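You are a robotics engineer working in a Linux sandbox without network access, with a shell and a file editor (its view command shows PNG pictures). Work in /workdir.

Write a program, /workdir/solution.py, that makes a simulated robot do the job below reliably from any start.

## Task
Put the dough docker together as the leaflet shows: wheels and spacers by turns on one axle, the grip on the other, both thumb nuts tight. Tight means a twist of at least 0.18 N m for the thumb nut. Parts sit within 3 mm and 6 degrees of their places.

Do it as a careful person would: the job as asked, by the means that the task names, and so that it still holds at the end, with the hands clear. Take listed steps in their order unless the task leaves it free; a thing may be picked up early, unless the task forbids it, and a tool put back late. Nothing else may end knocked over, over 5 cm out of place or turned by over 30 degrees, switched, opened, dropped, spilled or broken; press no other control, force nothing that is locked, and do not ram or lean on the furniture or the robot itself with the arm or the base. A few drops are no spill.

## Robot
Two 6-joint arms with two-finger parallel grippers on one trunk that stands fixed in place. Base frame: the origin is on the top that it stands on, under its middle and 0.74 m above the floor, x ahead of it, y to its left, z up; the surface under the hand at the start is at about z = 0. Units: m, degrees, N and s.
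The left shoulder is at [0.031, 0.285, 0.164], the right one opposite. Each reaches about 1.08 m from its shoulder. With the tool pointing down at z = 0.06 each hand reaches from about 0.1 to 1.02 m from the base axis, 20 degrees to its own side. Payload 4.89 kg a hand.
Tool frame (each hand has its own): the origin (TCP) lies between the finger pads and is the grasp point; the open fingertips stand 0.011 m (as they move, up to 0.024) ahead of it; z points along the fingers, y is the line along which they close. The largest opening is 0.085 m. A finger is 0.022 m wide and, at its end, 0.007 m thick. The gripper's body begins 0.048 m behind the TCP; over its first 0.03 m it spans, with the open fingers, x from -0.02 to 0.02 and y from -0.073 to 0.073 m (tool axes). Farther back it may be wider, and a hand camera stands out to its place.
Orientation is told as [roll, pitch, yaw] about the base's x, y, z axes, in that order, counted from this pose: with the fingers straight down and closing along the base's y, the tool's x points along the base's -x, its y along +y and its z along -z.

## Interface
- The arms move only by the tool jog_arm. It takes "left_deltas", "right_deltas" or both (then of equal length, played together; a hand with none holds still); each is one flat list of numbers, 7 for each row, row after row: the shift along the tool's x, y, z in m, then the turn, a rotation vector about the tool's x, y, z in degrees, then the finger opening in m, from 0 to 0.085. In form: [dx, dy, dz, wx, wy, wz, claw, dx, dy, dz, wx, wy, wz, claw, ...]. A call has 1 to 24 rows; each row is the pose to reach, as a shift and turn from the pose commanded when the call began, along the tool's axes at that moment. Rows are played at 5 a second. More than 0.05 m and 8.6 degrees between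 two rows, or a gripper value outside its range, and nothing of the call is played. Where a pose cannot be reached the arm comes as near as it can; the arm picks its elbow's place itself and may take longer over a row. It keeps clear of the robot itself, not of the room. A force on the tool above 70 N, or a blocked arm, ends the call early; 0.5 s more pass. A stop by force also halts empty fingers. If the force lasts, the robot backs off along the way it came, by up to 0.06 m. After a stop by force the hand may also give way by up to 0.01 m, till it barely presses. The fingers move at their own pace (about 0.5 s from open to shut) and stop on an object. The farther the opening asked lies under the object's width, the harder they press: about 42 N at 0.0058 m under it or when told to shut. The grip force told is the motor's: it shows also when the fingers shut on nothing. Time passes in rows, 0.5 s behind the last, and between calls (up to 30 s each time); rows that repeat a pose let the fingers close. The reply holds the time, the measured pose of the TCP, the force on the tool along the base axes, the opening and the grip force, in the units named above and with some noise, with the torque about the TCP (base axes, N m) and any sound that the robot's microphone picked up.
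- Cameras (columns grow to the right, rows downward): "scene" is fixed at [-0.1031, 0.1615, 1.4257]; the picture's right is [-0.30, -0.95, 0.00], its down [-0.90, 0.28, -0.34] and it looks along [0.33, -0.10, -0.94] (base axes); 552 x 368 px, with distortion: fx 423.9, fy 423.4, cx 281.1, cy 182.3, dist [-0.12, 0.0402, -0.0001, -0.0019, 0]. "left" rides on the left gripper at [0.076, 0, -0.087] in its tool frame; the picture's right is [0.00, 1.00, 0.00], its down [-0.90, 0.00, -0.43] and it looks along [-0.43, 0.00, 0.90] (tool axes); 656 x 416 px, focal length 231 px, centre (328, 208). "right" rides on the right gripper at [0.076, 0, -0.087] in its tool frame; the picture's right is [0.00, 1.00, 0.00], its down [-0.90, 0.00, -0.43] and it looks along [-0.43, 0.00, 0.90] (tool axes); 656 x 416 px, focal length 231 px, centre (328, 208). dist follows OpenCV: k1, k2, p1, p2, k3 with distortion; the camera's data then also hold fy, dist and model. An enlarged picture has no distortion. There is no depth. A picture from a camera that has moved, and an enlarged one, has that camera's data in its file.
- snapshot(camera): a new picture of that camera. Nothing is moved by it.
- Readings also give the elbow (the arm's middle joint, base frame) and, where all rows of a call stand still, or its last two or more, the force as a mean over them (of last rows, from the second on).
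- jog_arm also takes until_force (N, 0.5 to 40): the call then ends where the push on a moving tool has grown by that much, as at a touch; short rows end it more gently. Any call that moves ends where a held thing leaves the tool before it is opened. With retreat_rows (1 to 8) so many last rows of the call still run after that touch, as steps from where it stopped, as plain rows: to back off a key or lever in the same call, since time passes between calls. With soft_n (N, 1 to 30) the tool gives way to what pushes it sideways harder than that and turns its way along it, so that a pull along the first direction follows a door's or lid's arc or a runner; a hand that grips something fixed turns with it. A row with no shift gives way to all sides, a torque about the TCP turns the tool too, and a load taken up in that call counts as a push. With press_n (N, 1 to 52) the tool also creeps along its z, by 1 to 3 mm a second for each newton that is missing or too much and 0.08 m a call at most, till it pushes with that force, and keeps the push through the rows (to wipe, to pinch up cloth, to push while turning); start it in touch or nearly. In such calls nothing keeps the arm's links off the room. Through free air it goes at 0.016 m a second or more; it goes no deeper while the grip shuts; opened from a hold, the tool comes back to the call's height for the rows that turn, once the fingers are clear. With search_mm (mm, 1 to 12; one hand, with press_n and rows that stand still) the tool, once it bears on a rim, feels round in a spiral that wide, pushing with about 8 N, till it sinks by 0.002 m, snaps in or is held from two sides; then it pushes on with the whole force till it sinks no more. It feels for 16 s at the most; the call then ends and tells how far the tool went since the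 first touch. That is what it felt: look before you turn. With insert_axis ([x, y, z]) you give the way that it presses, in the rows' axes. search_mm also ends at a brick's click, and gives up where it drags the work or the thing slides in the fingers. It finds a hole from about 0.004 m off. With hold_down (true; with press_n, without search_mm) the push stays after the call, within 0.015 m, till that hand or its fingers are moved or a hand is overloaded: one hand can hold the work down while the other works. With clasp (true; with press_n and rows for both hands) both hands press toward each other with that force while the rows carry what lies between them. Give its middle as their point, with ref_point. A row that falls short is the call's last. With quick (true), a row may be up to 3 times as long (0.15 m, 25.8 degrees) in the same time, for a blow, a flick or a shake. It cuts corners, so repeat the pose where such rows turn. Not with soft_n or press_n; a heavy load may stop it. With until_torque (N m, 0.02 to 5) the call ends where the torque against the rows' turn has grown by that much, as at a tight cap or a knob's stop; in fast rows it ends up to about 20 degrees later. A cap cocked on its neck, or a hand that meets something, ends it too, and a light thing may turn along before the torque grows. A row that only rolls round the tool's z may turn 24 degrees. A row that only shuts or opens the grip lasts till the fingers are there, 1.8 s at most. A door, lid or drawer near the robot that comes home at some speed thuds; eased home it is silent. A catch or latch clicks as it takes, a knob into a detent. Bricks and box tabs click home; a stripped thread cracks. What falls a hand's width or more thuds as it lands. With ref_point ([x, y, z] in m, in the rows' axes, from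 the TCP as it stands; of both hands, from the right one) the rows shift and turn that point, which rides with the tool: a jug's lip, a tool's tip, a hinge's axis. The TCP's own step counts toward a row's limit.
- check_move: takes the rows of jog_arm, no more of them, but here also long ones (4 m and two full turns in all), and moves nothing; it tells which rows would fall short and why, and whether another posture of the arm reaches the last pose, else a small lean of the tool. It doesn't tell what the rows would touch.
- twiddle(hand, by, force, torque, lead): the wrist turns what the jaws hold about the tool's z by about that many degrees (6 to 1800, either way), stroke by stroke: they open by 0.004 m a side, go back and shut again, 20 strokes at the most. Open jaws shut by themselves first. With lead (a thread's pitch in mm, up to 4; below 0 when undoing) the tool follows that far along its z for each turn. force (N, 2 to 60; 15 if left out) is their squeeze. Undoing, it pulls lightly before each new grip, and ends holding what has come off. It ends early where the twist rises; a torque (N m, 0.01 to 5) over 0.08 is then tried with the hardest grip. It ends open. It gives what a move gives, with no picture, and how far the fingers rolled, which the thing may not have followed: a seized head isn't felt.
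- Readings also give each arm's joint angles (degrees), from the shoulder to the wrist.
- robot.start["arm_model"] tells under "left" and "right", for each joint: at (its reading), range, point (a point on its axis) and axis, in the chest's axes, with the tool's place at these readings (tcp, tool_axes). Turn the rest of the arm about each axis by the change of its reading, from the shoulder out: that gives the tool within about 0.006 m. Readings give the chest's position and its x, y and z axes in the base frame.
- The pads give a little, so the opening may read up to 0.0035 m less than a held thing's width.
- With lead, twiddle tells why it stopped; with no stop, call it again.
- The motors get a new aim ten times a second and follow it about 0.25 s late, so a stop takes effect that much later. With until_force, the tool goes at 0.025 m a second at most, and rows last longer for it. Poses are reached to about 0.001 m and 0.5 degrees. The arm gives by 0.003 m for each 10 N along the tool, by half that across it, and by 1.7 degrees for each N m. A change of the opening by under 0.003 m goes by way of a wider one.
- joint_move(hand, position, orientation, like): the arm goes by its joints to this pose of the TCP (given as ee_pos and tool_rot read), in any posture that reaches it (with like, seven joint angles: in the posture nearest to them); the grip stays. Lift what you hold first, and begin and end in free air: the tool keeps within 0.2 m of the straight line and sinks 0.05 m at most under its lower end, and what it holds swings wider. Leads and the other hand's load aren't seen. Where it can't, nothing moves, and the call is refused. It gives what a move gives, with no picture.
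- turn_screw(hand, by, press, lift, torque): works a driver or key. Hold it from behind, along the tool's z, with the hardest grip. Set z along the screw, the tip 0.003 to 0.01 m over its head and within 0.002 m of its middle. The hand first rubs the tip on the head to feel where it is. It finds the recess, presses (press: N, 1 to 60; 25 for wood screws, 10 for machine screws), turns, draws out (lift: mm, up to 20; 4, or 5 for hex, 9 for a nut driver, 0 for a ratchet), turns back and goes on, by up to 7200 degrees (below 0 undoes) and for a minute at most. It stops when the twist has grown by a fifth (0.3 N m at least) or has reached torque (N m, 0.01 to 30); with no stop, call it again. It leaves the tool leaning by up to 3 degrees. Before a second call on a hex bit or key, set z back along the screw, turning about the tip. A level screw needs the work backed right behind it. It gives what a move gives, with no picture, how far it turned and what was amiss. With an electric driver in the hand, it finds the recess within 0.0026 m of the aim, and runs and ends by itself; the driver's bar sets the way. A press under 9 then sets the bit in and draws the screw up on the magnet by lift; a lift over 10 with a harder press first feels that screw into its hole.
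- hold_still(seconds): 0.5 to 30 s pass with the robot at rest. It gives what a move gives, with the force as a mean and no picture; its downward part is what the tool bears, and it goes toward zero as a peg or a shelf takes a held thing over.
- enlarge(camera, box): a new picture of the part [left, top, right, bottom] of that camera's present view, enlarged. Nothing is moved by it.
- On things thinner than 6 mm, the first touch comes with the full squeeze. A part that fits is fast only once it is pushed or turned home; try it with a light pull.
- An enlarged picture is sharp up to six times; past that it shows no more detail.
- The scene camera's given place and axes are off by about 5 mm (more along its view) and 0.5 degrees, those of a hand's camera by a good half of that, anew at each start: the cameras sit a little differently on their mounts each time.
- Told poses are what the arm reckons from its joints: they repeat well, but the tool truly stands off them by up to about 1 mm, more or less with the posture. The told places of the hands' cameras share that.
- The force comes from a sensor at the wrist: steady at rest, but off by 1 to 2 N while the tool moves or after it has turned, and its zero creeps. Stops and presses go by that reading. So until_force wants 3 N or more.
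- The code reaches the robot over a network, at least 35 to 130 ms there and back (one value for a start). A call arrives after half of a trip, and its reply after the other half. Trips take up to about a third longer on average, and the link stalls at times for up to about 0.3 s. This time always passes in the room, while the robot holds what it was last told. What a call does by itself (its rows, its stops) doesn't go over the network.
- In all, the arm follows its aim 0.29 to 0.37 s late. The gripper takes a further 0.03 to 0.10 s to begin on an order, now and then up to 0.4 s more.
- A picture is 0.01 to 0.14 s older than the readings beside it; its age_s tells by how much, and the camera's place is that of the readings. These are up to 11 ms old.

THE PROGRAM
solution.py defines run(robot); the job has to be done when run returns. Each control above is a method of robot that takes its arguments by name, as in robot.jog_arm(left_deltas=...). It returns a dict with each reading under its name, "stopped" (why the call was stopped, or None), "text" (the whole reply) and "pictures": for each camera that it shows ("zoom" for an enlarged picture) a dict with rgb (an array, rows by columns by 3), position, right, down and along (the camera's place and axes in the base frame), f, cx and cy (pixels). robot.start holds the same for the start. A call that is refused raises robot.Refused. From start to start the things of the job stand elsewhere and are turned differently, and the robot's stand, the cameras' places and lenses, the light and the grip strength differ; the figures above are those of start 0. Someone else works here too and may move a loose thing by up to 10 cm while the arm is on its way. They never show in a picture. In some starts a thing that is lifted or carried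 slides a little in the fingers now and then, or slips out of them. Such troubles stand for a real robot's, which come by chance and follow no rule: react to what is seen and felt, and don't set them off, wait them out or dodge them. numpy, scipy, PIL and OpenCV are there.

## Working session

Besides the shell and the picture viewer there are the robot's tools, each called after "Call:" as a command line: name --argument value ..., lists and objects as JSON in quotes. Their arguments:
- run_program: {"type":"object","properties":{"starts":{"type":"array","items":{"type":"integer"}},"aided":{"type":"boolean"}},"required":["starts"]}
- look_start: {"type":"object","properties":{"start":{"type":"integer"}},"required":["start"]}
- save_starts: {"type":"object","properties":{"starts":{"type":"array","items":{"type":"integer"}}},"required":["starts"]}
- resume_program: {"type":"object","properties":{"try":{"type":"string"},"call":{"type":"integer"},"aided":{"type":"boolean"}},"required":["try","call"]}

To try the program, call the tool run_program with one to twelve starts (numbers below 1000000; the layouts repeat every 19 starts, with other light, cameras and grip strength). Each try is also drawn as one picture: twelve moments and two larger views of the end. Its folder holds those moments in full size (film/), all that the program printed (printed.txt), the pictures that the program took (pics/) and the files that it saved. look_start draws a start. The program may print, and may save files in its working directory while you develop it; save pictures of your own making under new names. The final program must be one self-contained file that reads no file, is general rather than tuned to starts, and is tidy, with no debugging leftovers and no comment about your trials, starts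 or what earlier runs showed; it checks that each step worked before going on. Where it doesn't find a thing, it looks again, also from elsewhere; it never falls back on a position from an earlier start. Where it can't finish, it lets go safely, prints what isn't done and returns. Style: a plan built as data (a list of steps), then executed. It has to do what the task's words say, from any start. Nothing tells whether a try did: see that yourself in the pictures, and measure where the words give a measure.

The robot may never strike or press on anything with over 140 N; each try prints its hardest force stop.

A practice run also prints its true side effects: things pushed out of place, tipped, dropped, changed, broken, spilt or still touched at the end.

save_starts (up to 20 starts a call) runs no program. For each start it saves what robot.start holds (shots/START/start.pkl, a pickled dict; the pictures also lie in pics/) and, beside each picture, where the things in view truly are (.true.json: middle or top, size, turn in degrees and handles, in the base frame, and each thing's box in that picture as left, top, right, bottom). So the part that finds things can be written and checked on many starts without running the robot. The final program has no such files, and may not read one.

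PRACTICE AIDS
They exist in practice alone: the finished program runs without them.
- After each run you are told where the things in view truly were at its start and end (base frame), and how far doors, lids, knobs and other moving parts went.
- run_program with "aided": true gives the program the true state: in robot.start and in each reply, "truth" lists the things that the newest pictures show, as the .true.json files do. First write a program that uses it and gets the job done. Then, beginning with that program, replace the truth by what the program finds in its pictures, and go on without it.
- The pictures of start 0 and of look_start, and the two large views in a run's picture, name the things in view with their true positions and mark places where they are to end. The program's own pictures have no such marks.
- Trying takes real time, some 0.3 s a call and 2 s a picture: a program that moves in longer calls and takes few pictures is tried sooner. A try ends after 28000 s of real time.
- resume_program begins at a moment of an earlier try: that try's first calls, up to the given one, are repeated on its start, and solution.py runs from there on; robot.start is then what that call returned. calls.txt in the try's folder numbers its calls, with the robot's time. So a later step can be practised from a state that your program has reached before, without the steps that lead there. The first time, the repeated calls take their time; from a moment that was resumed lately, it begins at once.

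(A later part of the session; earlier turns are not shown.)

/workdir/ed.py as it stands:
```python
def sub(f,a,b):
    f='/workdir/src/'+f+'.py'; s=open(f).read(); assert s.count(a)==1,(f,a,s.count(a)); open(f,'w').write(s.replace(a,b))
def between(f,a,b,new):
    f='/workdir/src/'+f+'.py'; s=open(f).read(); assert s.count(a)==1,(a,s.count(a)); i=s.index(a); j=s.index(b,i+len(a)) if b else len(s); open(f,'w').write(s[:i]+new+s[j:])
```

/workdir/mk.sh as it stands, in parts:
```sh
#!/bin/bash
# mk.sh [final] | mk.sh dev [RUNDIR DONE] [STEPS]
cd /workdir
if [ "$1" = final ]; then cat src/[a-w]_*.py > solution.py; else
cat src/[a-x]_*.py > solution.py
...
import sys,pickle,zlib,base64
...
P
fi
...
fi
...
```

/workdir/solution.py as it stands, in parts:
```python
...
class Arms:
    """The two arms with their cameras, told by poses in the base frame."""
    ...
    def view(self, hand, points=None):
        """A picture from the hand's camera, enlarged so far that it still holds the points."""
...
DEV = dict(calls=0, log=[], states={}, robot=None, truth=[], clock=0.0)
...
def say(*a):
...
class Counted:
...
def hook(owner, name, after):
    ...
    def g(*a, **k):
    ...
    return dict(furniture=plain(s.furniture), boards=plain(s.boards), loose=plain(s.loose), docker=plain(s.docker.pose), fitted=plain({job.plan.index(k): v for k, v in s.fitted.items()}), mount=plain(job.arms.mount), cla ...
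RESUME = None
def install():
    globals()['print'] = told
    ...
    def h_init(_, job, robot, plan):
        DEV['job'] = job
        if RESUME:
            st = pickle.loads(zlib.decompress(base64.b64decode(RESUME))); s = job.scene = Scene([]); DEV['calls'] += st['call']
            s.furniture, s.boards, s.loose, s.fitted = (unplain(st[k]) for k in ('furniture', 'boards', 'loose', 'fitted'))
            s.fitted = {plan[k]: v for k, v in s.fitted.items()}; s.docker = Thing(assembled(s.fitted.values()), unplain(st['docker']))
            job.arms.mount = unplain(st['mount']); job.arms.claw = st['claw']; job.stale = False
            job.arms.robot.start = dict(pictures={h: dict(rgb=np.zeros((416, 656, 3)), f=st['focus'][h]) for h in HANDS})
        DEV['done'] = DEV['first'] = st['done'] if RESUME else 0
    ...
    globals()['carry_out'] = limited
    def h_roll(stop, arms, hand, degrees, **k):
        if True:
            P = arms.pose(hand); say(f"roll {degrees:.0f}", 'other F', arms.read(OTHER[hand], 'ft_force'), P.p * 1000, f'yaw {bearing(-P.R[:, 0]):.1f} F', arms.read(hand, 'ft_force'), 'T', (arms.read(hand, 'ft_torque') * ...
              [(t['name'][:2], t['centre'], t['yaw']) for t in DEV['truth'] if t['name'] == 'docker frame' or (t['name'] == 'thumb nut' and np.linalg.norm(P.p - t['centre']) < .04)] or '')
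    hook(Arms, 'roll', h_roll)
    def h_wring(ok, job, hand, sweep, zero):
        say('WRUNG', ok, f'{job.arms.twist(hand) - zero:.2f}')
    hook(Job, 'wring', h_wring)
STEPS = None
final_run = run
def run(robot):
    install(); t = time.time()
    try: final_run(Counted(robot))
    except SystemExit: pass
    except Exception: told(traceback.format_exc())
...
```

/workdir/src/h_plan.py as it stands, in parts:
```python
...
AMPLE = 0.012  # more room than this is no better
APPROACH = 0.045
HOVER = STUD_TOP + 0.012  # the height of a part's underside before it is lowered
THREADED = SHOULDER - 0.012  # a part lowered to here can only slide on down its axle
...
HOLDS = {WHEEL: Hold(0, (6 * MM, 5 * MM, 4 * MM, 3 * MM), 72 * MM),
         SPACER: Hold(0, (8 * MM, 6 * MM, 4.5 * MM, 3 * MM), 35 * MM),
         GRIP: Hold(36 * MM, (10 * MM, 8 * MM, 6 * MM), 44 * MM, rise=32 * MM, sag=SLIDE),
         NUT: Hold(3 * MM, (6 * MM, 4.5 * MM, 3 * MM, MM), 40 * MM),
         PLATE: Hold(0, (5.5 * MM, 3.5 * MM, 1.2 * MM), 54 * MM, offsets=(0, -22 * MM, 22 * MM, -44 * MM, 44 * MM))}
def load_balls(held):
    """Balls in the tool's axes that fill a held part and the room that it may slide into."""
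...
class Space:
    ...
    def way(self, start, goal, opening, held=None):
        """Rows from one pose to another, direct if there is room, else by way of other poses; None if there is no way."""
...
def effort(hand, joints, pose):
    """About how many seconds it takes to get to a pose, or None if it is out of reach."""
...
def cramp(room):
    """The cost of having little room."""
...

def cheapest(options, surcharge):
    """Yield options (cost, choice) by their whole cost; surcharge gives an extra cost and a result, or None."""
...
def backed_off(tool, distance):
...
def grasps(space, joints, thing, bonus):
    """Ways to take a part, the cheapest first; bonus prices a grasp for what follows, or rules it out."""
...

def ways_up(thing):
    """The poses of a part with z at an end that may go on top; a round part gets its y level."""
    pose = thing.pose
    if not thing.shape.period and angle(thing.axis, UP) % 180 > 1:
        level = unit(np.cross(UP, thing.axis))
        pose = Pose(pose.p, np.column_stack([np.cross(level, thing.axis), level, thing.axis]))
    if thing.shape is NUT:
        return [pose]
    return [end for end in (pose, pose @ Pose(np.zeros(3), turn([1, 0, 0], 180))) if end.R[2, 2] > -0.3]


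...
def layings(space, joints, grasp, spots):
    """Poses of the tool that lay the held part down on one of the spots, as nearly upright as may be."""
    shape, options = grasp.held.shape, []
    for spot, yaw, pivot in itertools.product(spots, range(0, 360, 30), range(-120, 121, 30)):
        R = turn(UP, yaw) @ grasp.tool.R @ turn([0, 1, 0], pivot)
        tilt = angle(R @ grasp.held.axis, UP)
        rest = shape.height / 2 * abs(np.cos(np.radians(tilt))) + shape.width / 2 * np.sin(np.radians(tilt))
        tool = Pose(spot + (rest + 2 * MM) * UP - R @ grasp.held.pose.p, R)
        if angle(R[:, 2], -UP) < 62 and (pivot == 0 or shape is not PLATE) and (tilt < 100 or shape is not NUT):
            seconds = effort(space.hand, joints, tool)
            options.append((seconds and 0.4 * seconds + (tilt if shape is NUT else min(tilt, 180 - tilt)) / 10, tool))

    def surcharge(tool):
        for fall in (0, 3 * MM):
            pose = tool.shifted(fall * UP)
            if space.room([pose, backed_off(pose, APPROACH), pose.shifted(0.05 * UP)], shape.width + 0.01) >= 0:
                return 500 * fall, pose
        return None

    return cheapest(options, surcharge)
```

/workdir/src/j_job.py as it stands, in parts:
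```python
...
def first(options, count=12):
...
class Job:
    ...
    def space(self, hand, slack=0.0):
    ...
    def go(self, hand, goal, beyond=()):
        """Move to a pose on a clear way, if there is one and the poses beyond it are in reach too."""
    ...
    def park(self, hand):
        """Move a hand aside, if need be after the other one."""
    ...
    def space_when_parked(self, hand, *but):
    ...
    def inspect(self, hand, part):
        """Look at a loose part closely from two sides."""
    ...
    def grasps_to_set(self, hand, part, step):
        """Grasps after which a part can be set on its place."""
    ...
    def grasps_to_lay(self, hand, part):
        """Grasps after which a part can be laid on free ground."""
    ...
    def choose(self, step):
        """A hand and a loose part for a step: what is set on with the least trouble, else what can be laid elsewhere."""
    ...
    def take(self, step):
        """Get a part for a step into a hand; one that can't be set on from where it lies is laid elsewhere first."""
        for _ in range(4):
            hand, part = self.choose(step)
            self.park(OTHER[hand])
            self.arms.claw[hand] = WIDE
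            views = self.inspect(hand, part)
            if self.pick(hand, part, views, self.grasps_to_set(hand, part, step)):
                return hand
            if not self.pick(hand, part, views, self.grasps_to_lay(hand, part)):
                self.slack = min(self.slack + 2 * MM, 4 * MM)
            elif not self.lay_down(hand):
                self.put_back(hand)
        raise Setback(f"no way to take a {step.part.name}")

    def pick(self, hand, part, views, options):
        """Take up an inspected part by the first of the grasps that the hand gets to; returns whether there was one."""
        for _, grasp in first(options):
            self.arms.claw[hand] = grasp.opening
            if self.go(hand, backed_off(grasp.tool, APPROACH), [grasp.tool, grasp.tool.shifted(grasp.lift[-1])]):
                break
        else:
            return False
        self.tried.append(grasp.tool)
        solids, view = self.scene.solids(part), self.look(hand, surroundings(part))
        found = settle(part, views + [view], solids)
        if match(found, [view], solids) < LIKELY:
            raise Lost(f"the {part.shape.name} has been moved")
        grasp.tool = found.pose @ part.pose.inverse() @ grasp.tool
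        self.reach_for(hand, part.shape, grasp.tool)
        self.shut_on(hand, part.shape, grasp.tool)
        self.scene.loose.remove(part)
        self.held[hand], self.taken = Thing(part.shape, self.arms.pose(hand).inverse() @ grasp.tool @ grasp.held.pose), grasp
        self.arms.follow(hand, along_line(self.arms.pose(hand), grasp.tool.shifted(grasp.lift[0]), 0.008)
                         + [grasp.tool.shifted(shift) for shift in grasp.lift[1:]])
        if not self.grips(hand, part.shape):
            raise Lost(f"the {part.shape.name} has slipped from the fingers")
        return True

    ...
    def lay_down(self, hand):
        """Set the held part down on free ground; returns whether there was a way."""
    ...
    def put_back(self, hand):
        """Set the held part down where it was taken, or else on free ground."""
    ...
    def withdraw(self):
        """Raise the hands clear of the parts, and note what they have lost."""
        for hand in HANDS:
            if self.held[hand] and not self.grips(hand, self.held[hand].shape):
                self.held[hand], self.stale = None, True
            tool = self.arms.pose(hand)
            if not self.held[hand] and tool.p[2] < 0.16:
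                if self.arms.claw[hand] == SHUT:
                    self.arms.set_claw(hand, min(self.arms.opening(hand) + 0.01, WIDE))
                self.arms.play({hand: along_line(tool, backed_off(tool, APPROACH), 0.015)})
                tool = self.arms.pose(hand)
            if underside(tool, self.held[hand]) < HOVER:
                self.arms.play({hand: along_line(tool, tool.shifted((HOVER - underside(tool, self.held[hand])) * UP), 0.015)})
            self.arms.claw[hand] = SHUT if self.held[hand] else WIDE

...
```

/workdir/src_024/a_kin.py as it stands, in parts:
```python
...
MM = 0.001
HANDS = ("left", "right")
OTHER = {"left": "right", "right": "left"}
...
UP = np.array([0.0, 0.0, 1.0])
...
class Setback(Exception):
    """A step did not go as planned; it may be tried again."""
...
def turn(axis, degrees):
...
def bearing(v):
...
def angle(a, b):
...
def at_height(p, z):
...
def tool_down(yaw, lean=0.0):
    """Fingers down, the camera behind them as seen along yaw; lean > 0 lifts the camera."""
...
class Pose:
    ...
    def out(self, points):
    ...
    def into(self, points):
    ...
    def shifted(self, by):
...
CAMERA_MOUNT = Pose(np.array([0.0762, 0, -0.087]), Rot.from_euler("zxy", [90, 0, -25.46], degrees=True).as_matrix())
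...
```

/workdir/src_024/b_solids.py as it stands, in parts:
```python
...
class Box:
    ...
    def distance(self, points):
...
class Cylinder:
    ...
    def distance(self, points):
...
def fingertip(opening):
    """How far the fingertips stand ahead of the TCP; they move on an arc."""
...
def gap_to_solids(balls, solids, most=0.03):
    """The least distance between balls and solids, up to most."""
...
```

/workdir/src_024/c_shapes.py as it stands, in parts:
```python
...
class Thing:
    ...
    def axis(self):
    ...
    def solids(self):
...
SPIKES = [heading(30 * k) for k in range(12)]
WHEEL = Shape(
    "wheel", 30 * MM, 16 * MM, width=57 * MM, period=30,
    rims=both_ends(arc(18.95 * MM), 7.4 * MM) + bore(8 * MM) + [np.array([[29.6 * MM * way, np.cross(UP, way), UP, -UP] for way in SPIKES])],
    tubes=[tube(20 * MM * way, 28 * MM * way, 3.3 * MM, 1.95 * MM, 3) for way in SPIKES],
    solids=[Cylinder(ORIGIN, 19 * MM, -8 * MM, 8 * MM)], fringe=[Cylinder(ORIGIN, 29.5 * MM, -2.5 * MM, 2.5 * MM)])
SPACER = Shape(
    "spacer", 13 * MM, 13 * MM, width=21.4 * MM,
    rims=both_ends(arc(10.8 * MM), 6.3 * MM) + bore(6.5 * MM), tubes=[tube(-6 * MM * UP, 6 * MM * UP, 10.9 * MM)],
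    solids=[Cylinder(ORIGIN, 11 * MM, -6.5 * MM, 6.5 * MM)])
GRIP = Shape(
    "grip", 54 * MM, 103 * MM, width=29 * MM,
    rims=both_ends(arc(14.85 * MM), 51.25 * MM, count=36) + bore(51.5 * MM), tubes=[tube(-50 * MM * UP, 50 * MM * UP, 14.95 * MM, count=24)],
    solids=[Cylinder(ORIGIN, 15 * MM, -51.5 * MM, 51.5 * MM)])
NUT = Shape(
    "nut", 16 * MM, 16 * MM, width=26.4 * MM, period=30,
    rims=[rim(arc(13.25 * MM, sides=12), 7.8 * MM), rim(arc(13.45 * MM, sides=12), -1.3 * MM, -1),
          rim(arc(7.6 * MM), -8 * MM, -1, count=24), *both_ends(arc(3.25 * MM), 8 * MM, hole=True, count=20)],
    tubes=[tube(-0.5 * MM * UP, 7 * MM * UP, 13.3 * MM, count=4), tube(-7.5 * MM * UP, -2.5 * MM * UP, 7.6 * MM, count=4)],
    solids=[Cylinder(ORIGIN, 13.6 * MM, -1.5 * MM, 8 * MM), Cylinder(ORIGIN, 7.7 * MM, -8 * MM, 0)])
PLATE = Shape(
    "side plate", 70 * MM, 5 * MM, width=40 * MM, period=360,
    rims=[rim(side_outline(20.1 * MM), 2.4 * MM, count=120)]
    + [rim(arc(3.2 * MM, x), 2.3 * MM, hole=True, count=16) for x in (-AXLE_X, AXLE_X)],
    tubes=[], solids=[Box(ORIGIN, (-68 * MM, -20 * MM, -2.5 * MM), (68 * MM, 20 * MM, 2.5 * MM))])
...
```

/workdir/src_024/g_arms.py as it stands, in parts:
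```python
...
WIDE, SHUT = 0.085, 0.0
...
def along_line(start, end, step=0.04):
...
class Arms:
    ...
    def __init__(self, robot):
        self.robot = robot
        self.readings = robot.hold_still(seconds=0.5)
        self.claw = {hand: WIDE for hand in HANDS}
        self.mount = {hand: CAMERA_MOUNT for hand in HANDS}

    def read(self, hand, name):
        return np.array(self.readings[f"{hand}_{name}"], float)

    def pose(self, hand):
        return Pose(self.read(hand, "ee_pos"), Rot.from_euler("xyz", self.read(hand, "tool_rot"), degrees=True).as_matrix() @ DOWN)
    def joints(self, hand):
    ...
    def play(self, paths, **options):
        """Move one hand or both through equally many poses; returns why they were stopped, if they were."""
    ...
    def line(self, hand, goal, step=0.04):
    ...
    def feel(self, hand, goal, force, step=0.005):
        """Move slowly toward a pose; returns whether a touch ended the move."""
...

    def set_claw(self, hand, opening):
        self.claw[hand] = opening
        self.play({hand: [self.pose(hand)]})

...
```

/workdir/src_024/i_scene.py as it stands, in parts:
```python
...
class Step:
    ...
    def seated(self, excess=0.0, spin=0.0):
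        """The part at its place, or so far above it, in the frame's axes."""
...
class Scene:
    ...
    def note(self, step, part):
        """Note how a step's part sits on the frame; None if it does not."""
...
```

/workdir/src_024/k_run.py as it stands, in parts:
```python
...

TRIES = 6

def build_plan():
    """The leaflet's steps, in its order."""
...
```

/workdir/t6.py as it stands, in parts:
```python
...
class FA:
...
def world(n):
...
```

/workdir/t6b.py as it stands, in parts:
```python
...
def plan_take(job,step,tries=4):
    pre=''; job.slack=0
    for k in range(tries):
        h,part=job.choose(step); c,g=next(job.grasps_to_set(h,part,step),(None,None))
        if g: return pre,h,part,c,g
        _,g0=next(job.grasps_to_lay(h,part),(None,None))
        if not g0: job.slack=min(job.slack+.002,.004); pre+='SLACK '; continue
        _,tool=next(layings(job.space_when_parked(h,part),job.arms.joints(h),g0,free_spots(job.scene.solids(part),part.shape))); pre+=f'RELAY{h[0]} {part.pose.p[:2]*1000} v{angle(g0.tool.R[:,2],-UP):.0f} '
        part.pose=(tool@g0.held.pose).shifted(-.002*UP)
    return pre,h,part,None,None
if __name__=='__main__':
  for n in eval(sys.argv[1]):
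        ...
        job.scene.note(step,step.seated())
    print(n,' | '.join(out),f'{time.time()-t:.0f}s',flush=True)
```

```bash
cd /workdir && cat > t33.py <<'E'
from t6b import *
# offline: dropped parts near the frame
def case(seed,kind,reach=.11):
    rng=np.random.default_rng(seed)
    job=Job.__new__(Job); job.arms=FA(); job.scene=sc=world(int(rng.integers(19))); job.tried=[]; job.slack=0; job.held=dict.fromkeys(HANDS)
    shape,tilt,z={'nu':(NUT,180,.008),'ns':(NUT,90,.0134),'n6':(NUT,55,.0118),'n0':(NUT,0,.008),'pl':(PLATE,0,.0025),'sp':(SPACER,90,.011),'s0':(SPACER,0,.0065),'gr':(GRIP,90,.015),'wh':(WHEEL,0,.008)}[kind]
    plan=build_plan(); steps=[s for s in plan if s.part is shape]; step=steps[int(rng.integers(len(steps)))]
    for s in plan[:plan.index(step)]:
        sc.note(s,s.seated()); gone=[p for p in sc.loose if p.shape is s.part][:1]; sc.loose=[p for p in sc.loose if p not in gone]
    sc.loose=[p for p in sc.loose if p.shape is not shape]
    while True:
        xy=at_height(sc.docker.pose.p,0)+np.r_[rng.uniform(-reach,reach,2),0]; R=turn(UP,rng.uniform(0,360))@turn([0,1,0],tilt)
        pts=np.array([[x,y,0] for x in np.linspace(-.068,.068,7) for y in (-.02,0,.02)]) if shape is PLATE else np.array([[x,y,0] for x in np.linspace(-.052,.052,7) for y in (-.015,0,.015)]) if shape is GRIP else np.vstack([np.array(SPIKES)*shape.width/2,[0,0,0]])
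        pts=pts@turn(UP,bearing(R[:,2] if shape is GRIP else R[:,0])).T
        ok=[g for g in (0,.012) if all(np.all(np.abs(np.min([s.distance(xy+pts+(g+h)*UP) for s in sc.solids()],axis=0)-.0005)<1e-4) for h in (.0005,)) and np.min([s.distance(xy+pts+(g+z)*UP) for s in sc.solids()])>0]
        if ok: break
    part=Thing(shape,Pose(xy+(ok[0]+z)*UP,R)); sc.loose.append(part)
    return job,step,part
if __name__=='__main__':
  for kind in sys.argv[1].split(','):
    for seed in eval(sys.argv[2]):
        t=time.time(); job,step,part=case(seed,kind); out=f'{seed} at {part.pose.p*1000} local {job.scene.docker.pose.into(part.pose.p)[:2]*1000} '
        pre,h,part,c,g=plan_take(job,step); out+=pre+(f'OK {h} l{angle(g.held.axis,-UP):.0f} v{angle(g.tool.R[:,2],-UP):.0f} x{g.held.pose.p[0]*1000:.0f}' if g else 'NONE')
        print(kind,out,f'{time.time()-t:.0f}s',flush=True)
E
(timeout 560 python3 t33.py pl,wh "range(20)" > tmp/o1.txt 2>&1 &) ; timeout 560 python3 t33.py gr,s0,sp "range(20)" > tmp/o2.txt 2>&1; cat tmp/o1.txt tmp/o2.txt | cut -c1-170
```

```text
pl 0 at [368.21 169.7    2.5 ] local [-7.8  56.85] SLACK SLACK OK left l0 v0 x-22 6s
pl 1 at [255.22  35.77   2.5 ] local [-52.78  74.77] SLACK SLACK OK left l0 v0 x44 7s
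pl 2 at [293.7   49.01   2.5 ] local [-30.67  71.93] SLACK OK left l0 v0 x-44 5s
pl 3 at [234.4   16.33   2.5 ] local [ 19.76 117.12] OK left l0 v0 x0 0s
pl 4 at [110.4   84.76   2.5 ] local [ 83.51 -69.55] OK left l0 v0 x44 1s
pl 5 at [323.75 -27.63   2.5 ] local [ -0.18 -67.83] SLACK OK right l0 v0 x22 4s
pl 6 at [415.24  -9.79   2.5 ] local [107.24  29.21] OK right l0 v0 x0 0s
pl 7 at [189.04 195.18   2.5 ] local [-50.96  78.04] OK left l0 v0 x44 1s
pl 8 at [289.2  -36.88   2.5 ] local [-112.12   22.62] OK right l0 v0 x-22 1s
pl 9 at [215.3   55.87   2.5 ] local [-92.7   94.87] OK left l0 v0 x0 0s
pl 10 at [114.69 108.26   2.5 ] local [ 30.96 -91.64] OK left l0 v0 x0 0s
pl 11 at [ 17.54 217.21   2.5 ] local [-88.57 -83.84] SLACK SLACK SLACK SLACK NONE 8s
pl 12 at [361.07  69.83   2.5 ] local [-89.75 -47.46] SLACK SLACK OK left l0 v0 x-44 5s
pl 13 at [139.98 211.22   2.5 ] local [-101.22   89.74] SLACK SLACK SLACK SLACK NONE 7s
pl 14 at [149.19  26.98   2.5 ] local [92.   60.76] OK left l0 v0 x-44 1s
pl 15 at [294.92 188.63   2.5 ] local [55.09 80.74] OK left l0 v0 x0 0s
pl 16 at [124.65 159.04   2.5 ] local [-36.83 -72.83] OK left l0 v0 x-22 0s
pl 17 at [287.03  50.47   2.5 ] local [-105.1    28.89] SLACK SLACK SLACK SLACK NONE 12s
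pl 18 at [271.35 152.58   2.5 ] local [-104.94   41.42] OK left l0 v0 x-22 0s
pl 19 at [179.42 -36.13   2.5 ] local [73.08 85.61] OK right l0 v0 x0 0s
wh 0 at [445.92 203.81   8.  ] local [70.49 89.59] OK left l0 v0 x0 1s
wh 1 at [255.71  16.08   8.  ] local [-52.29  55.08] OK left l0 v0 x0 1s
wh 2 at [182.13  76.49   8.  ] local [84.22 70.25] OK left l0 v0 x0 2s
wh 3 at [235.65  85.08   8.  ] local [34.01 49.85] OK left l0 v0 x0 3s
wh 4 at [184.49 107.77   8.  ] local [  13.93 -103.87] OK left l0 v0 x0 0s
wh 5 at [323.75 -27.63   8.  ] local [ -0.18 -67.83] OK right l0 v0 x0 0s
wh 6 at [415.24  -9.79   8.  ] local [107.24  29.21] OK right l0 v0 x0 0s
wh 7 at [320.39 173.65   8.  ] local [81.77 68.04] OK left l0 v0 x0 0s
wh 8 at [289.2  -36.88   8.  ] local [-112.12   22.62] OK right l0 v0 x0 3s
wh 9 at [360.96 -87.46   8.  ] local [ 52.96 -48.46] OK right l0 v0 x0 1s
wh 10 at [114.69 108.26   8.  ] local [ 30.96 -91.64] OK left l0 v0 x0 1s
wh 11 at [ 17.54 217.21   8.  ] local [-88.57 -83.84] OK left l15 v15 x-0 3s
wh 12 at [363.29 -31.35   8.  ] local [-107.77   52.13] OK right l0 v0 x0 3s
wh 13 at [311.17 181.43   8.  ] local [71.91 74.98] OK left l0 v0 x0 0s
wh 14 at [149.19  26.98   8.  ] local [92.   60.76] OK left l0 v0 x0 0s
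wh 15 at [248.75  35.17   8.  ] local [ 22.47 -76.16] OK left l0 v0 x0 0s
wh 16 at [124.65 159.04   8.  ] local [-36.83 -72.83] OK left l0 v0 x0 0s
wh 17 at [288.51 109.12   8.  ] local [-129.37  -24.52] OK left l0 v0 x0 0s
wh 18 at [424.83  64.78   8.  ] local [ 46.98 -49.05] OK left l15 v15 x-0 2s
wh 19 at [358.69 -12.75   8.  ] local [-100.32   34.48] OK right l0 v0 x0 2s
gr 0 at [445.92 203.81  15.  ] local [70.49 89.59] OK left l75 v15 x35 3s
gr 1 at [255.22  35.77  15.  ] local [-52.78  74.77] OK left l30 v60 x18 1s
gr 2 at [182.13  76.49  15.  ] local [84.22 70.25] OK left l75 v15 x35 4s
gr 3 at [234.4   16.33  15.  ] local [ 19.76 117.12] OK left l45 v45 x-25 3s
gr 4 at [110.4   84.76  15.  ] local [ 83.51 -69.55] OK left l30 v60 x18 2s
gr 5 at [323.75 -27.63  15.  ] local [ -0.18 -67.83] OK right l30 v60 x18 1s
gr 6 at [415.24  -9.79  15.  ] local [107.24  29.21] OK left l30 v60 x18 2s
gr 7 at [189.04 195.18  15.  ] local [-50.96  78.04] OK left l30 v60 x18 1s
gr 8 at [289.2  -36.88  15.  ] local [-112.12   22.62] OK right l30 v60 x18 3s
gr 9 at [215.3   55.87  15.  ] local [-92.7   94.87] OK left l75 v21 x-35 2s
gr 10 at [114.69 108.26  15.  ] local [ 30.96 -91.64] OK left l90 v0 x-36 3s
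gr 11 at [ 17.54 217.21  15.  ] local [-88.57 -83.84] OK left l30 v60 x18 1s
gr 12 at [180.32 124.19  15.  ] local [ 97.28 -72.87] OK left l90 v0 x-36 2s
gr 13 at [311.17 181.43  15.  ] local [71.91 74.98] OK left l75 v15 x-35 3s
gr 14 at [149.19  26.98  15.  ] local [92.   60.76] OK left l30 v60 x18 2s
gr 15 at [294.92 188.63  15.  ] local [55.09 80.74] OK left l45 v45 x-25 2s
gr 16 at [124.65 159.04  15.  ] local [-36.83 -72.83] OK left l75 v15 x35 2s
gr 17 at [124.89  58.91  15.  ] local [ 40.86 -42.23] OK left l90 v15 x-36 2s
gr 18 at [271.35 152.58  15.  ] local [-104.94   41.42] OK left l45 v45 x-25 1s
gr 19 at [358.69 -12.75  15.  ] local [-100.32   34.48] OK right l45 v45 x25 2s
s0 0 at [326.35  12.01  18.5 ] local [ -52.4  -100.09] OK left l0 v0 x0 3s
s0 1 at [371.45 -82.3    6.5 ] local [ 63.45 -43.3 ] OK right l0 v0 x0 3s
s0 2 at [302.02 176.28   6.5 ] local [-10.15 -53.95] OK left l0 v0 x6 5s
s0 3 at [190.71 111.29   6.5 ] local [83.69 34.42] OK left l0 v0 x0 4s
s0 4 at [184.49 107.77   6.5 ] local [  13.93 -103.87] OK left l0 v0 x0 2s
s0 5 at [323.75 -27.63   6.5 ] local [ -0.18 -67.83] OK right l0 v0 x0 3s
s0 6 at [415.24  -9.79   6.5 ] local [107.24  29.21] OK right l0 v0 x0 3s
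s0 7 at [320.39 173.65   6.5 ] local [81.77 68.04] OK left l0 v0 x0 2s
s0 8 at [289.2  -36.88   6.5 ] local [-112.12   22.62] OK right l0 v0 x0 5s
s0 9 at [355.54  52.38   6.5 ] local [47.54 91.38] OK left l0 v0 x0 2s
s0 10 at [114.69 108.26   6.5 ] local [ 30.96 -91.64] OK left l0 v0 x0 1s
s0 11 at [ 17.54 217.21   6.5 ] local [-88.57 -83.84] OK left l15 v15 x-6 3s
s0 12 at [363.29 -31.35   6.5 ] local [-107.77   52.13] OK right l0 v0 x0 5s
s0 13 at [311.17 181.43   6.5 ] local [71.91 74.98] OK left l0 v0 x0 1s
s0 14 at [ 64.41 167.6    6.5 ] local [-42.36 -33.63] SLACK SLACK SLACK SLACK NONE 12s
s0 15 at [248.75  35.17   6.5 ] local [ 22.47 -76.16] OK left l0 v0 x0 1s
s0 16 at [178.76  26.7    6.5 ] local [90.29 -7.39] OK left l0 v0 x0 1s
s0 17 at [104.41  48.7    6.5 ] local [ 63.69 -40.84] OK left l0 v0 x-6 1s
s0 18 at [424.83  64.78   6.5 ] local [ 46.98 -49.05] OK left l0 v0 x0 1s
s0 19 at [358.69 -12.75   6.5 ] local [-100.32   34.48] OK right l0 v0 x0 2s
sp 0 at [445.92 203.81  11.  ] local [70.49 89.59] OK left l60 v30 x-6 3s
sp 1 at [371.45 -82.3   11.  ] local [ 63.45 -43.3 ] OK right l60 v33 x6 3s
sp 2 at [302.02 176.28  11.  ] local [-10.15 -53.95] OK left l60 v33 x6 5s
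sp 3 at [190.71 111.29  11.  ] local [83.69 34.42] OK left l30 v60 x-6 4s
sp 4 at [184.49 107.77  11.  ] local [  13.93 -103.87] OK left l30 v60 x-6 1s
sp 5 at [323.75 -27.63  11.  ] local [ -0.18 -67.83] OK right l75 v15 x6 4s
sp 6 at [415.24  -9.79  11.  ] local [107.24  29.21] OK right l30 v60 x-6 3s
sp 7 at [320.39 173.65  11.  ] local [81.77 68.04] OK left l30 v60 x-6 2s
sp 8 at [289.2  -36.88  11.  ] local [-112.12   22.62] OK right l30 v60 x-6 5s
sp 9 at [355.54  52.38  11.  ] local [47.54 91.38] OK left l60 v30 x6 3s
sp 10 at [114.69 108.26  11.  ] local [ 30.96 -91.64] OK left l90 v0 x0 2s
sp 11 at [ 17.54 217.21  11.  ] local [-88.57 -83.84] OK left l30 v60 x-6 2s
sp 12 at [363.29 -31.35  11.  ] local [-107.77   52.13] OK right l30 v60 x-6 7s
sp 13 at [311.17 181.43  11.  ] local [71.91 74.98] OK left l75 v15 x6 5s
sp 14 at [142.59 115.78  11.  ] local [ 3.89 47.98] OK left l30 v60 x-6 2s
sp 15 at [248.75  35.17  11.  ] local [ 22.47 -76.16] OK left l45 v45 x6 4s
sp 16 at [178.76  26.7   11.  ] local [90.29 -7.39] OK left l45 v45 x-6 3s
sp 17 at [104.41  48.7   11.  ] local [ 63.69 -40.84] SLACK SLACK SLACK SLACK NONE 13s
sp 18 at [424.83  64.78  11.  ] local [ 46.98 -49.05] OK left l45 v45 x-6 4s
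sp 19 at [358.69 -12.75  11.  ] local [-100.32   34.48] OK left l45 v45 x6 7s
```

```bash
cd /workdir && python3 - <<'E'
from ed import *
sub('h_plan','''def ways_up(thing):''','''def drags(space, joints, thing):
    """Ways to drag a part with the shut fingers on its top to where it can be taken: the pose of the tool and its shift."""
    def part_room(shift):
        return gap_to_solids(load_balls(Thing(thing.shape, thing.pose.shifted(shift))), space.solids)

    def touches(shift):
        for offset, yaw, lean in itertools.product(HOLDS[thing.shape].offsets, range(0, 360, 30), (0, -20, 20, 40)):
            point = thing.pose.out([offset, 0, 0]) + (rest_height(thing.shape, thing.axis) + abs(lean) * 0.2 * MM) * UP
            tool = backed_off(Pose(point, tool_down(yaw, lean)), fingertip(SHUT))
            seconds = effort(space.hand, joints, tool)
            yield seconds and 0.4 * seconds + abs(lean) / 7, (tool, shift)

    def surcharge(choice):
        tool, shift = choice
        poses = [backed_off(tool.shifted(share * shift), back) for share in (0, 0.5, 1) for back in (MM, APPROACH / 2, APPROACH)]
        room = space.room(poses, SHUT)
        return (cramp(3 * room), choice) if room >= 0 else None

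    options = []
    for shift in DRAG * np.array(SPIKES):
        if min(part_room(share * shift) for share in (0.2, 0.4, 0.7, 1)) > min(part_room(0 * shift), 0) - MM:
            cost, _ = next(grasps(space, joints, Thing(thing.shape, thing.pose.shifted(shift)), lambda grasp: 0), (30, None))
            options += [(extra and extra + cost, choice) for extra, choice in touches(shift)]
    return (choice for _, choice in cheapest(options, surcharge))


def rest_height(shape, axis):
    """How high the middle of a part is over the ground that it lies on."""
    return shape.height / 2 * abs(axis[2]) + shape.width / 2 * np.hypot(*axis[:2])


def ways_up(thing):''')
sub('h_plan','''        tilt = angle(R @ grasp.held.axis, UP)
        rest = shape.height / 2 * abs(np.cos(np.radians(tilt))) + shape.width / 2 * np.sin(np.radians(tilt))
''','''        tilt, rest = angle(R @ grasp.held.axis, UP), rest_height(shape, R @ grasp.held.axis)
''')
sub('h_plan','APPROACH = 0.045\n','APPROACH, DRAG = 0.045, 0.05\n')
sub('g_arms','''    def set_claw(self, hand, opening):''','''    def wipe(self, hand, shift):
        """Shift the tool while it presses down lightly."""
        down = [float(x) for x in -UP @ self.pose(hand).R]
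        self.play({hand: along_line(self.pose(hand), self.pose(hand).shifted(shift), 0.005)}, press_n=5, insert_axis=down)

    def set_claw(self, hand, opening):''')
sub('g_arms','''        self.readings = robot.hold_still(seconds=0.5)
        self.claw = {hand: WIDE for hand in HANDS}
        self.mount = {hand: CAMERA_MOUNT for hand in HANDS}
''','''        self.claw = {hand: WIDE for hand in HANDS}
        self.mount = {hand: CAMERA_MOUNT for hand in HANDS}
        self.rest()

    def rest(self):
        self.readings = self.robot.hold_still(seconds=0.5)
''')
sub('j_job','''        """Raise the hands clear of the parts, and note what they have lost."""
''','''        """Raise the hands clear of the parts, and note what they have lost."""
        self.arms.rest()
''')
between('j_job','''        for _ in range(4):
            hand, part = self.choose(step)''','''    def pick(self''','''        for _ in range(5):
            hand, part = self.choose(step)
            self.park(OTHER[hand])
            self.arms.claw[hand] = WIDE
            views = self.inspect(hand, part)
            if self.pick(hand, part, views, self.grasps_to_set(hand, part, step)):
                return hand
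            if self.pick(hand, part, views, self.grasps_to_lay(hand, part)):
                if not self.lay_down(hand):
                    self.put_back(hand)
            elif self.slack < 3 * MM:
                self.slack += 2 * MM
            elif not (self.drag(hand, part) or self.drag(OTHER[hand], part)):
                break
        raise Setback(f"no way to take a {step.part.name}")

    def drag(self, hand, part):
        """Drag a part out of a place where the fingers can't get round it; returns whether there was a way."""
        self.park(OTHER[hand])
        for tool, shift in first(drags(self.space_when_parked(hand, part), self.arms.joints(hand), part)):
            self.arms.claw[hand] = SHUT
            if self.go(hand, backed_off(tool, APPROACH), [tool, tool.shifted(shift)]):
                self.arms.line(hand, backed_off(tool, 0.012))
                if self.arms.feel(hand, backed_off(tool, -0.008), 4, 2 * MM):
                    self.arms.wipe(hand, shift)
                    part.pose = part.pose.shifted(shift)
                self.arms.line(hand, backed_off(self.arms.pose(hand), APPROACH), 0.015)
                return True
        return False

''')
sub('k_run','TRIES = 6','TRIES = 8')
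s=open('t6b.py').read()
s=s.replace("""        if not g0: job.slack=min(job.slack+.002,.004); pre+='SLACK '; continue
""","""        if not g0 and job.slack<.003: job.slack+=.002; pre+='SLACK '; continue
        if not g0:
            for hh in (h,OTHER[h]):
                d=next(drags(job.space_when_parked(hh,part),job.arms.joints(hh),part),None)
                if d: break
            else: break
            pre+=f'DRAG{hh[0]} {d[1]*1000} v{angle(d[0].R[:,2],-UP):.0f} '; part.pose=part.pose.shifted(d[1]); continue
""").replace('tries=4','tries=6')
open('t6b.py','w').write(s)
E
(timeout 560 python3 t33.py pl "[11,13,17]" > tmp/o1.txt 2>&1 &) ; timeout 560 python3 t33.py s0,sp "[14,17]" > tmp/o2.txt 2>&1; sleep 20; cat tmp/o1.txt tmp/o2.txt | cut -c1-200
```

```text
pl 11 at [ 17.54 217.21   2.5 ] local [-88.57 -83.84] SLACK SLACK DRAGl [-25.  -43.3   0. ] v20 OK left l0 v0 x-22 7s
pl 13 at [139.98 211.22   2.5 ] local [-101.22   89.74] SLACK SLACK DRAGl [-25.  -43.3   0. ] v20 OK left l0 v0 x22 7s
pl 17 at [287.03  50.47   2.5 ] local [-105.1    28.89] SLACK SLACK DRAGl [50.  0.  0.] v0 OK left l0 v0 x0 9s
s0 14 at [ 64.41 167.6    6.5 ] local [-42.36 -33.63] SLACK SLACK DRAGl [-25.  -43.3   0. ] v20 OK left l0 v0 x0 13s
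s0 17 at [104.41  48.7    6.5 ] local [ 63.69 -40.84] OK left l0 v0 x-6 1s
sp 14 at [142.59 115.78  11.  ] local [ 3.89 47.98] OK left l30 v60 x-6 1s
sp 17 at [104.41  48.7   11.  ] local [ 63.69 -40.84] SLACK SLACK DRAGl [25.  43.3  0. ] v0 OK left l75 v15 x0 15s
```

```bash
cd /workdir && python3 - <<'E'
from ed import *
sub('x_dev',"job.stale = False\n","job.stale = STALE\n")
sub('x_dev',"RESUME = None\n","RESUME, STALE, FORCE_DRAG = None, False, False\n")
sub('x_dev',"    hook(Job, 'wring', h_wring)\n","""    hook(Job, 'wring', h_wring)
    def h_wipe(_, arms, hand, shift):
        DEV['dragged'] = True; say('WIPE', shift * 1000, arms.pose(hand).p * 1000, 'F', arms.read(hand, 'ft_force'), arms.readings['text'][:300])
    hook(Arms, 'wipe', h_wipe)
    job_grasps = Job.grasps
    Job.grasps = lambda *a: iter(()) if FORCE_DRAG and not DEV.get('dragged') else job_grasps(*a)
""")
E
./mk.sh dev runs/024_start127 8 1; echo "STALE = True; FORCE_DRAG = True" >> solution.py
```

```text
2247 solution.py
resume at call 318
```

Call:
resume_program --try "024_start127" --call 451 --aided true

```text
start 127: the program ran to its end; ended at 958 s after 231 calls; force stops 0; side effects: none; picture: runs/025_start127/film.png
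truly, at the start (base frame, m): docker frame middle [0.182, 0.003, 0.063], turned 171.0 degrees; spiked wheel middle [0.2, 0.283, 0.008], turned 121.0 degrees; spacer middle [0.33, -0.065, 0.007], turned -30.0 degrees; spiked wheel middle [0.182, 0.183, 0.008], turned -64.0 degrees; spacer middle [0.161, -0.182, 0.007], turned 128.0 degrees; spiked wheel middle [0.376, 0.31, 0.014], turned 160.0 degrees; spacer middle [0.199, -0.281, 0.007], turned 111.0 degrees; spiked wheel middle [0.363, 0.181, 0.02], turned -21.0 degrees; wooden grip middle [0.324, -0.335, 0.064], turned -125.0 degrees; side plate middle [0.445, -0.229, 0.027], turned -89.0 degrees; thumb nut middle [0.376, -0.163, 0.02], turned 65.0 degrees; thumb nut middle [0.314, -0.251, 0.02], turned -26.0 degrees; dough docker leaflet middle [0.602, -0.048, 0.133], turned -90.0 degrees; drying board middle [0.355, 0.19, 0.006], turned -90.0 degrees; drying board middle [0.36, -0.245, 0.019], turned -89.0 degrees; rack foot middle [0.645, 0.4, 0.013], turned -90.0 degrees
truly, at the end (base frame, m): docker frame middle [0.186, 0.007, 0.063], turned 173.0 degrees; spiked wheel middle [0.234, 0.001, 0.042], turned 84.0 degrees; spiked wheel middle [0.234, 0.001, 0.071], turned 38.0 degrees; spiked wheel middle [0.234, 0.001, 0.1], turned 143.0 degrees; spiked wheel middle [0.234, 0.002, 0.013], turned 40.0 degrees; wooden grip middle [0.139, 0.013, 0.057], turned -53.0 degrees; side plate middle [0.187, 0.008, 0.112], turned 173.0 degrees; thumb nut middle [0.376, -0.163, 0.02], turned 65.0 degrees; thumb nut middle [0.314, -0.251, 0.02], turned -26.0 degrees; drying board middle [0.356, 0.192, 0.006], turned -90.0 degrees; drying board middle [0.36, -0.245, 0.019], turned -89.0 degrees; dough docker leaflet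 middle [0.602, -0.048, 0.133], turned -90.0 degrees
433 slide on: side plate, axles, 109 mm up: the side plate is not where it was
549 end after 9 steps; sim 958 cpu 126 real 352 mem 566
```

```bash
cd /workdir && cat runs/025_start127/log.txt | cut -c1-520; grep -n "" runs/025_start127/calls.txt | sed -n '1,3p;100,120p'
```

```text
[319 626s] >>> done, slide on: wheel, wheel axle, 5 mm up
[319 626s] >>> done, slide on: spacer, wheel axle, 21 mm up
[319 626s] >>> done, slide on: wheel, wheel axle, 34 mm up
[319 626s] >>> done, slide on: spacer, wheel axle, 50 mm up
[319 626s] >>> done, slide on: wheel, wheel axle, 63 mm up
[319 626s] >>> done, slide on: spacer, wheel axle, 79 mm up
[319 626s] >>> done, slide on: wheel, wheel axle, 92 mm up
[319 626s] >>> done, slide on: grip, grip axle, 5 mm up
[357 661s] stock False do(182,2,1) si(202,41,13) nu(377,-163,21) nu(314,-251,21)
[397 724s] stock False do(182,2,1) si(202,41,13) nu(314,-251,20) nu(377,-163,21)
[406 759s] inspect left side plate [201.4  40.4  11.3] tilt 3 yaw -132.7 m 0.80 err [ 0.4 -0.6  0.3] ttilt 4
[413 767s] inspect left side plate [201.3  40.5  12.4] tilt 3 yaw -132.7 m 0.80 err [ 0.3 -0.5  1.4] ttilt 4
[420 773s] inspect left side plate [201.1  41.1  11.6] tilt 4 yaw -132.7 m 0.75 err [0.1 0.1 0.6] ttilt 4
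[424 780s] felt something [0.6 0.  8.1] F [ 0.1  0.7 -0.6]
[425 782s] WIPE [25.  43.3  0. ] [256.3 116.5  39.7] F [-0.2  0.5 -0.4] clock: 782.3
left_ee_pos: [0.2563, 0.1165, 0.0397]
left_tool_rot: [0.1, 0.1, 59.9]
left_ft_force: [-0.2, 0.5, -0.4]
left_ft_torque: [-0.08, -0.05, 0.02]
left_opening: 0.0
left_grasp_force: 25.2
left_joint angles: [35.2, -1.0, 0.0, 142.6, 141.4, 89.8, 95.1]
left_elbow: [0.05, 0.419, 0.589]
right_ee_p
[433 788s] >>> slide on: side plate, axles, 109 mm up: the side plate is not where it was
[473 825s] stock False do(182,2,1) si(208,45,13) nu(314,-251,21) nu(377,-162,20)
[513 881s] stock False do(182,2,1) si(208,44,12) nu(314,-251,21) nu(377,-163,20)
[522 919s] inspect left side plate [207.9  44.1  11.7] tilt 3 yaw -129.2 m 0.80 err [-0.1  0.1  0.7] ttilt 4
[530 931s] took left lean 15 from vertical 12 opening 40.0 grip 30.6
[537 943s] docker 1 [186.6   7.5  -0.6] yaw 173.0 n 204 m 0.53 err [ 0.6  0.5 -1.1] ttilt 0
[540 946s] in hand shift [-0.7  0.4  1.7] turn [-0.1 -2.7  0.1] m 0.81
[541 946s] docker 2 [186.6   7.5  -0.6] yaw 173.0 n 0 m 0.00 err [ 0.6  0.5 -1.1] ttilt 0
[544 953s] felt down to 109.3 short [ 0.9 -0.   1.2] F [ 0.5 -0.6 -0.2] touch
[549 958s] docker 1 [186.6   7.5  -0.6] yaw 173.0 n 30 m 0.63 err [ 0.6  0.5 -1.1] ttilt 0
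[549 958s] on axle [0.4 0.  1.3] tilt 0.1 m 0.94
[549 958s] >>> done, slide on: side plate, axles, 109 mm up
[549 958s] >>> end after 9 steps; sim 958 cpu 126 real 352 mem 566
1:1 1.1 s hold_still
2:2 3.1 s jog_arm
3:3 3.1 s snapshot
100:100 158.7 s jog_arm
101:101 160.3 s jog_arm
102:102 160.4 s enlarge
103:103 165.9 s check_move
104:104 170.1 s jog_arm
105:105 170.6 s check_move
106:106 174.0 s jog_arm
107:107 174.0 s snapshot
108:108 174.1 s enlarge
109:109 174.5 s check_move
110:110 176.2 s jog_arm
111:111 176.2 s enlarge
112:112 178.4 s check_move
113:113 180.0 s jog_arm
114:114 180.1 s enlarge
115:115 181.2 s jog_arm
116:116 183.0 s jog_arm
117:117 184.1 s jog_arm
118:118 185.1 s jog_arm
119:119 186.9 s jog_arm
120:120 188.2 s check_move
```

```bash
cd /workdir && ./mk.sh dev runs/024_start127 8 1 && cat >> solution.py <<'E'
def run(robot):
    install(); robot = Counted(robot); plan = build_plan(); job = Job(robot, plan); job.slack = .004
    s = job.scene; s.loose = [t for t in s.loose if t.shape is not PLATE]
    part = Thing(PLATE, Pose(np.array([.2013, .0408, .0115]), turn(UP, -132.7) @ turn([0, 1, 0], 3.5))); s.loose.append(part)
    job.arms.claw = dict.fromkeys(HANDS, WIDE); job.park('right')
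    def wipe(self, hand, shift):
        down = [float(x) for x in -UP @ self.pose(hand).R]; start = self.pose(hand)
        for k in range(3):
            self.play({hand: [self.pose(hand)] * 4 + along_line(self.pose(hand), self.pose(hand).shifted(shift / 3), 0.004)}, press_n=12, insert_axis=down)
            say(self.readings['text'][:1500]); self.view(hand); say([(t['name'], t['centre'], t['yaw']) for t in DEV['truth'] if 'plate' in t['name'] or 'frame' in t['name'] or 'board' in t['name']])
    Arms.wipe = wipe
    job.inspect('left', part); job.drag('left', part); job.arms.view('left')
    say([(t['name'], t['centre'], t['yaw']) for t in DEV['truth'] if 'plate' in t['name'] or 'frame' in t['name'] or 'board' in t['name']])
E
```

```text
2247 solution.pyresume at call 318
```

Call:
resume_program --try "024_start127" --call 451 --aided true

```text
start 127: the program crashed; ended at 632 s after 8 calls; force stops 0; side effects: none; picture: runs/026_start127/film.png
truly, at the start (base frame, m): docker frame middle [0.182, 0.003, 0.063], turned 171.0 degrees; spiked wheel middle [0.2, 0.283, 0.008], turned 121.0 degrees; spacer middle [0.33, -0.065, 0.007], turned -30.0 degrees; spiked wheel middle [0.182, 0.183, 0.008], turned -64.0 degrees; spacer middle [0.161, -0.182, 0.007], turned 128.0 degrees; spiked wheel middle [0.376, 0.31, 0.014], turned 160.0 degrees; spacer middle [0.199, -0.281, 0.007], turned 111.0 degrees; spiked wheel middle [0.363, 0.181, 0.02], turned -21.0 degrees; wooden grip middle [0.324, -0.335, 0.064], turned -125.0 degrees; side plate middle [0.445, -0.229, 0.027], turned -89.0 degrees; thumb nut middle [0.376, -0.163, 0.02], turned 65.0 degrees; thumb nut middle [0.314, -0.251, 0.02], turned -26.0 degrees; dough docker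 leaflet middle [0.602, -0.048, 0.133], turned -90.0 degrees; drying board middle [0.355, 0.19, 0.006], turned -90.0 degrees; drying board middle [0.36, -0.245, 0.019], turned -89.0 degrees; rack foot middle [0.645, 0.4, 0.013], turned -90.0 degrees
truly, at the end (base frame, m): docker frame middle [0.182, 0.002, 0.063], turned 171.0 degrees; spiked wheel middle [0.229, -0.007, 0.042], turned 81.0 degrees; spiked wheel middle [0.23, -0.006, 0.071], turned 20.0 degrees; spiked wheel middle [0.229, -0.006, 0.1], turned 135.0 degrees; spiked wheel middle [0.229, -0.007, 0.013], turned 38.0 degrees; wooden grip middle [0.134, 0.01, 0.057], turned -57.0 degrees; side plate middle [0.182, 0.001, 0.112], turned 171.0 degrees; thumb nut middle [0.376, -0.163, 0.02], turned 65.0 degrees; thumb nut middle [0.314, -0.251, 0.02], turned -26.0 degrees; drying board middle [0.36, -0.245, 0.019], turned -89.0 degrees; dough docker leaflet middle [0.602, -0.048, 0.133], turned -90.0 degrees; drying board middle [0.355, 0.19, 0.006], turned -90.0 degrees
Traceback (most recent call last):
  File "solution.py", line 2259, in run
    job.inspect('left', part); job.drag('left', part); job.arms.view('left')
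    ~~~~~~~~~~~^^^^^^^^^^^^^^
  File "solution.py", line 2161, in g
    out = f(*a, **k); after(out, *a, **k); return out
  File "solution.py", line 1664, in inspect
    raise Lost(f"the {part.shape.name} is not where it was")
<run_path>.Lost: the side plate is not where it was
```

```bash
cd /workdir && cat runs/026_start127/log.txt | grep -v "^right_\|^chest\|joint\|elbow" | cut -c1-420
```

```text
cat: runs/026_start127/log.txt: No such file or directory
```

```bash
cd /workdir && ls runs/026_start127 runs/026_start127/film runs/026_start127/pics runs/025_start127/film; tail -9 runs/026_start127/calls.txt; sed -n 449,458p runs/025_start127/calls.txt; sed -n 449,458p runs/026_start127/calls.txt; sed -n 449,458p runs/024_start127/calls.txt
```

```text
runs/025_start127/film:
00_0s.png
01_53s.png
02_83s.png
03_138s.png
04_176s.png
05_226s.png
06_301s.png
07_372s.png
08_463s.png
09_591s.png
10_788s.png
11_958s.png

runs/026_start127:
calls.txt
film
film.png
pics
printed.txt
solution.py

runs/026_start127/film:
00_623s.png
01_623s.png
02_623s.png
03_623s.png
04_623s.png
05_623s.png
06_632s.png
07_632s.png
08_632s.png
09_632s.png
10_632s.png
11_632s.png

runs/026_start127/pics:
496_left.json
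496_left.png
497_zoom.json
497_zoom.png
500_zoom.json
500_zoom.png
451 625.7 s jog_arm
452 626.7 s hold_still
453 627.5 s check_move
454 629.1 s jog_arm
455 629.2 s snapshot
456 629.3 s enlarge
457 630.0 s check_move
458 632.2 s jog_arm
459 632.3 s enlarge
449 622.9 s enlarge
450 623.4 s check_move
451 625.4 s jog_arm
452 626.4 s hold_still
453 626.5 s check_move
454 628.9 s jog_arm
455 629.0 s snapshot
456 629.1 s check_move
457 631.8 s jog_arm
458 631.8 s snapshot
449 622.9 s enlarge
450 623.4 s check_move
451 625.7 s jog_arm
452 626.7 s hold_still
453 627.5 s check_move
454 629.1 s jog_arm
455 629.2 s snapshot
456 629.3 s enlarge
457 630.0 s check_move
458 632.2 s jog_arm
449 622.9 s enlarge
450 623.4 s check_move
451 625.4 s jog_arm
452 625.5 s check_move
453 627.9 s jog_arm
454 627.9 s snapshot
455 628.1 s check_move
456 630.3 s jog_arm
457 630.4 s snapshot
458 630.5 s check_move
```

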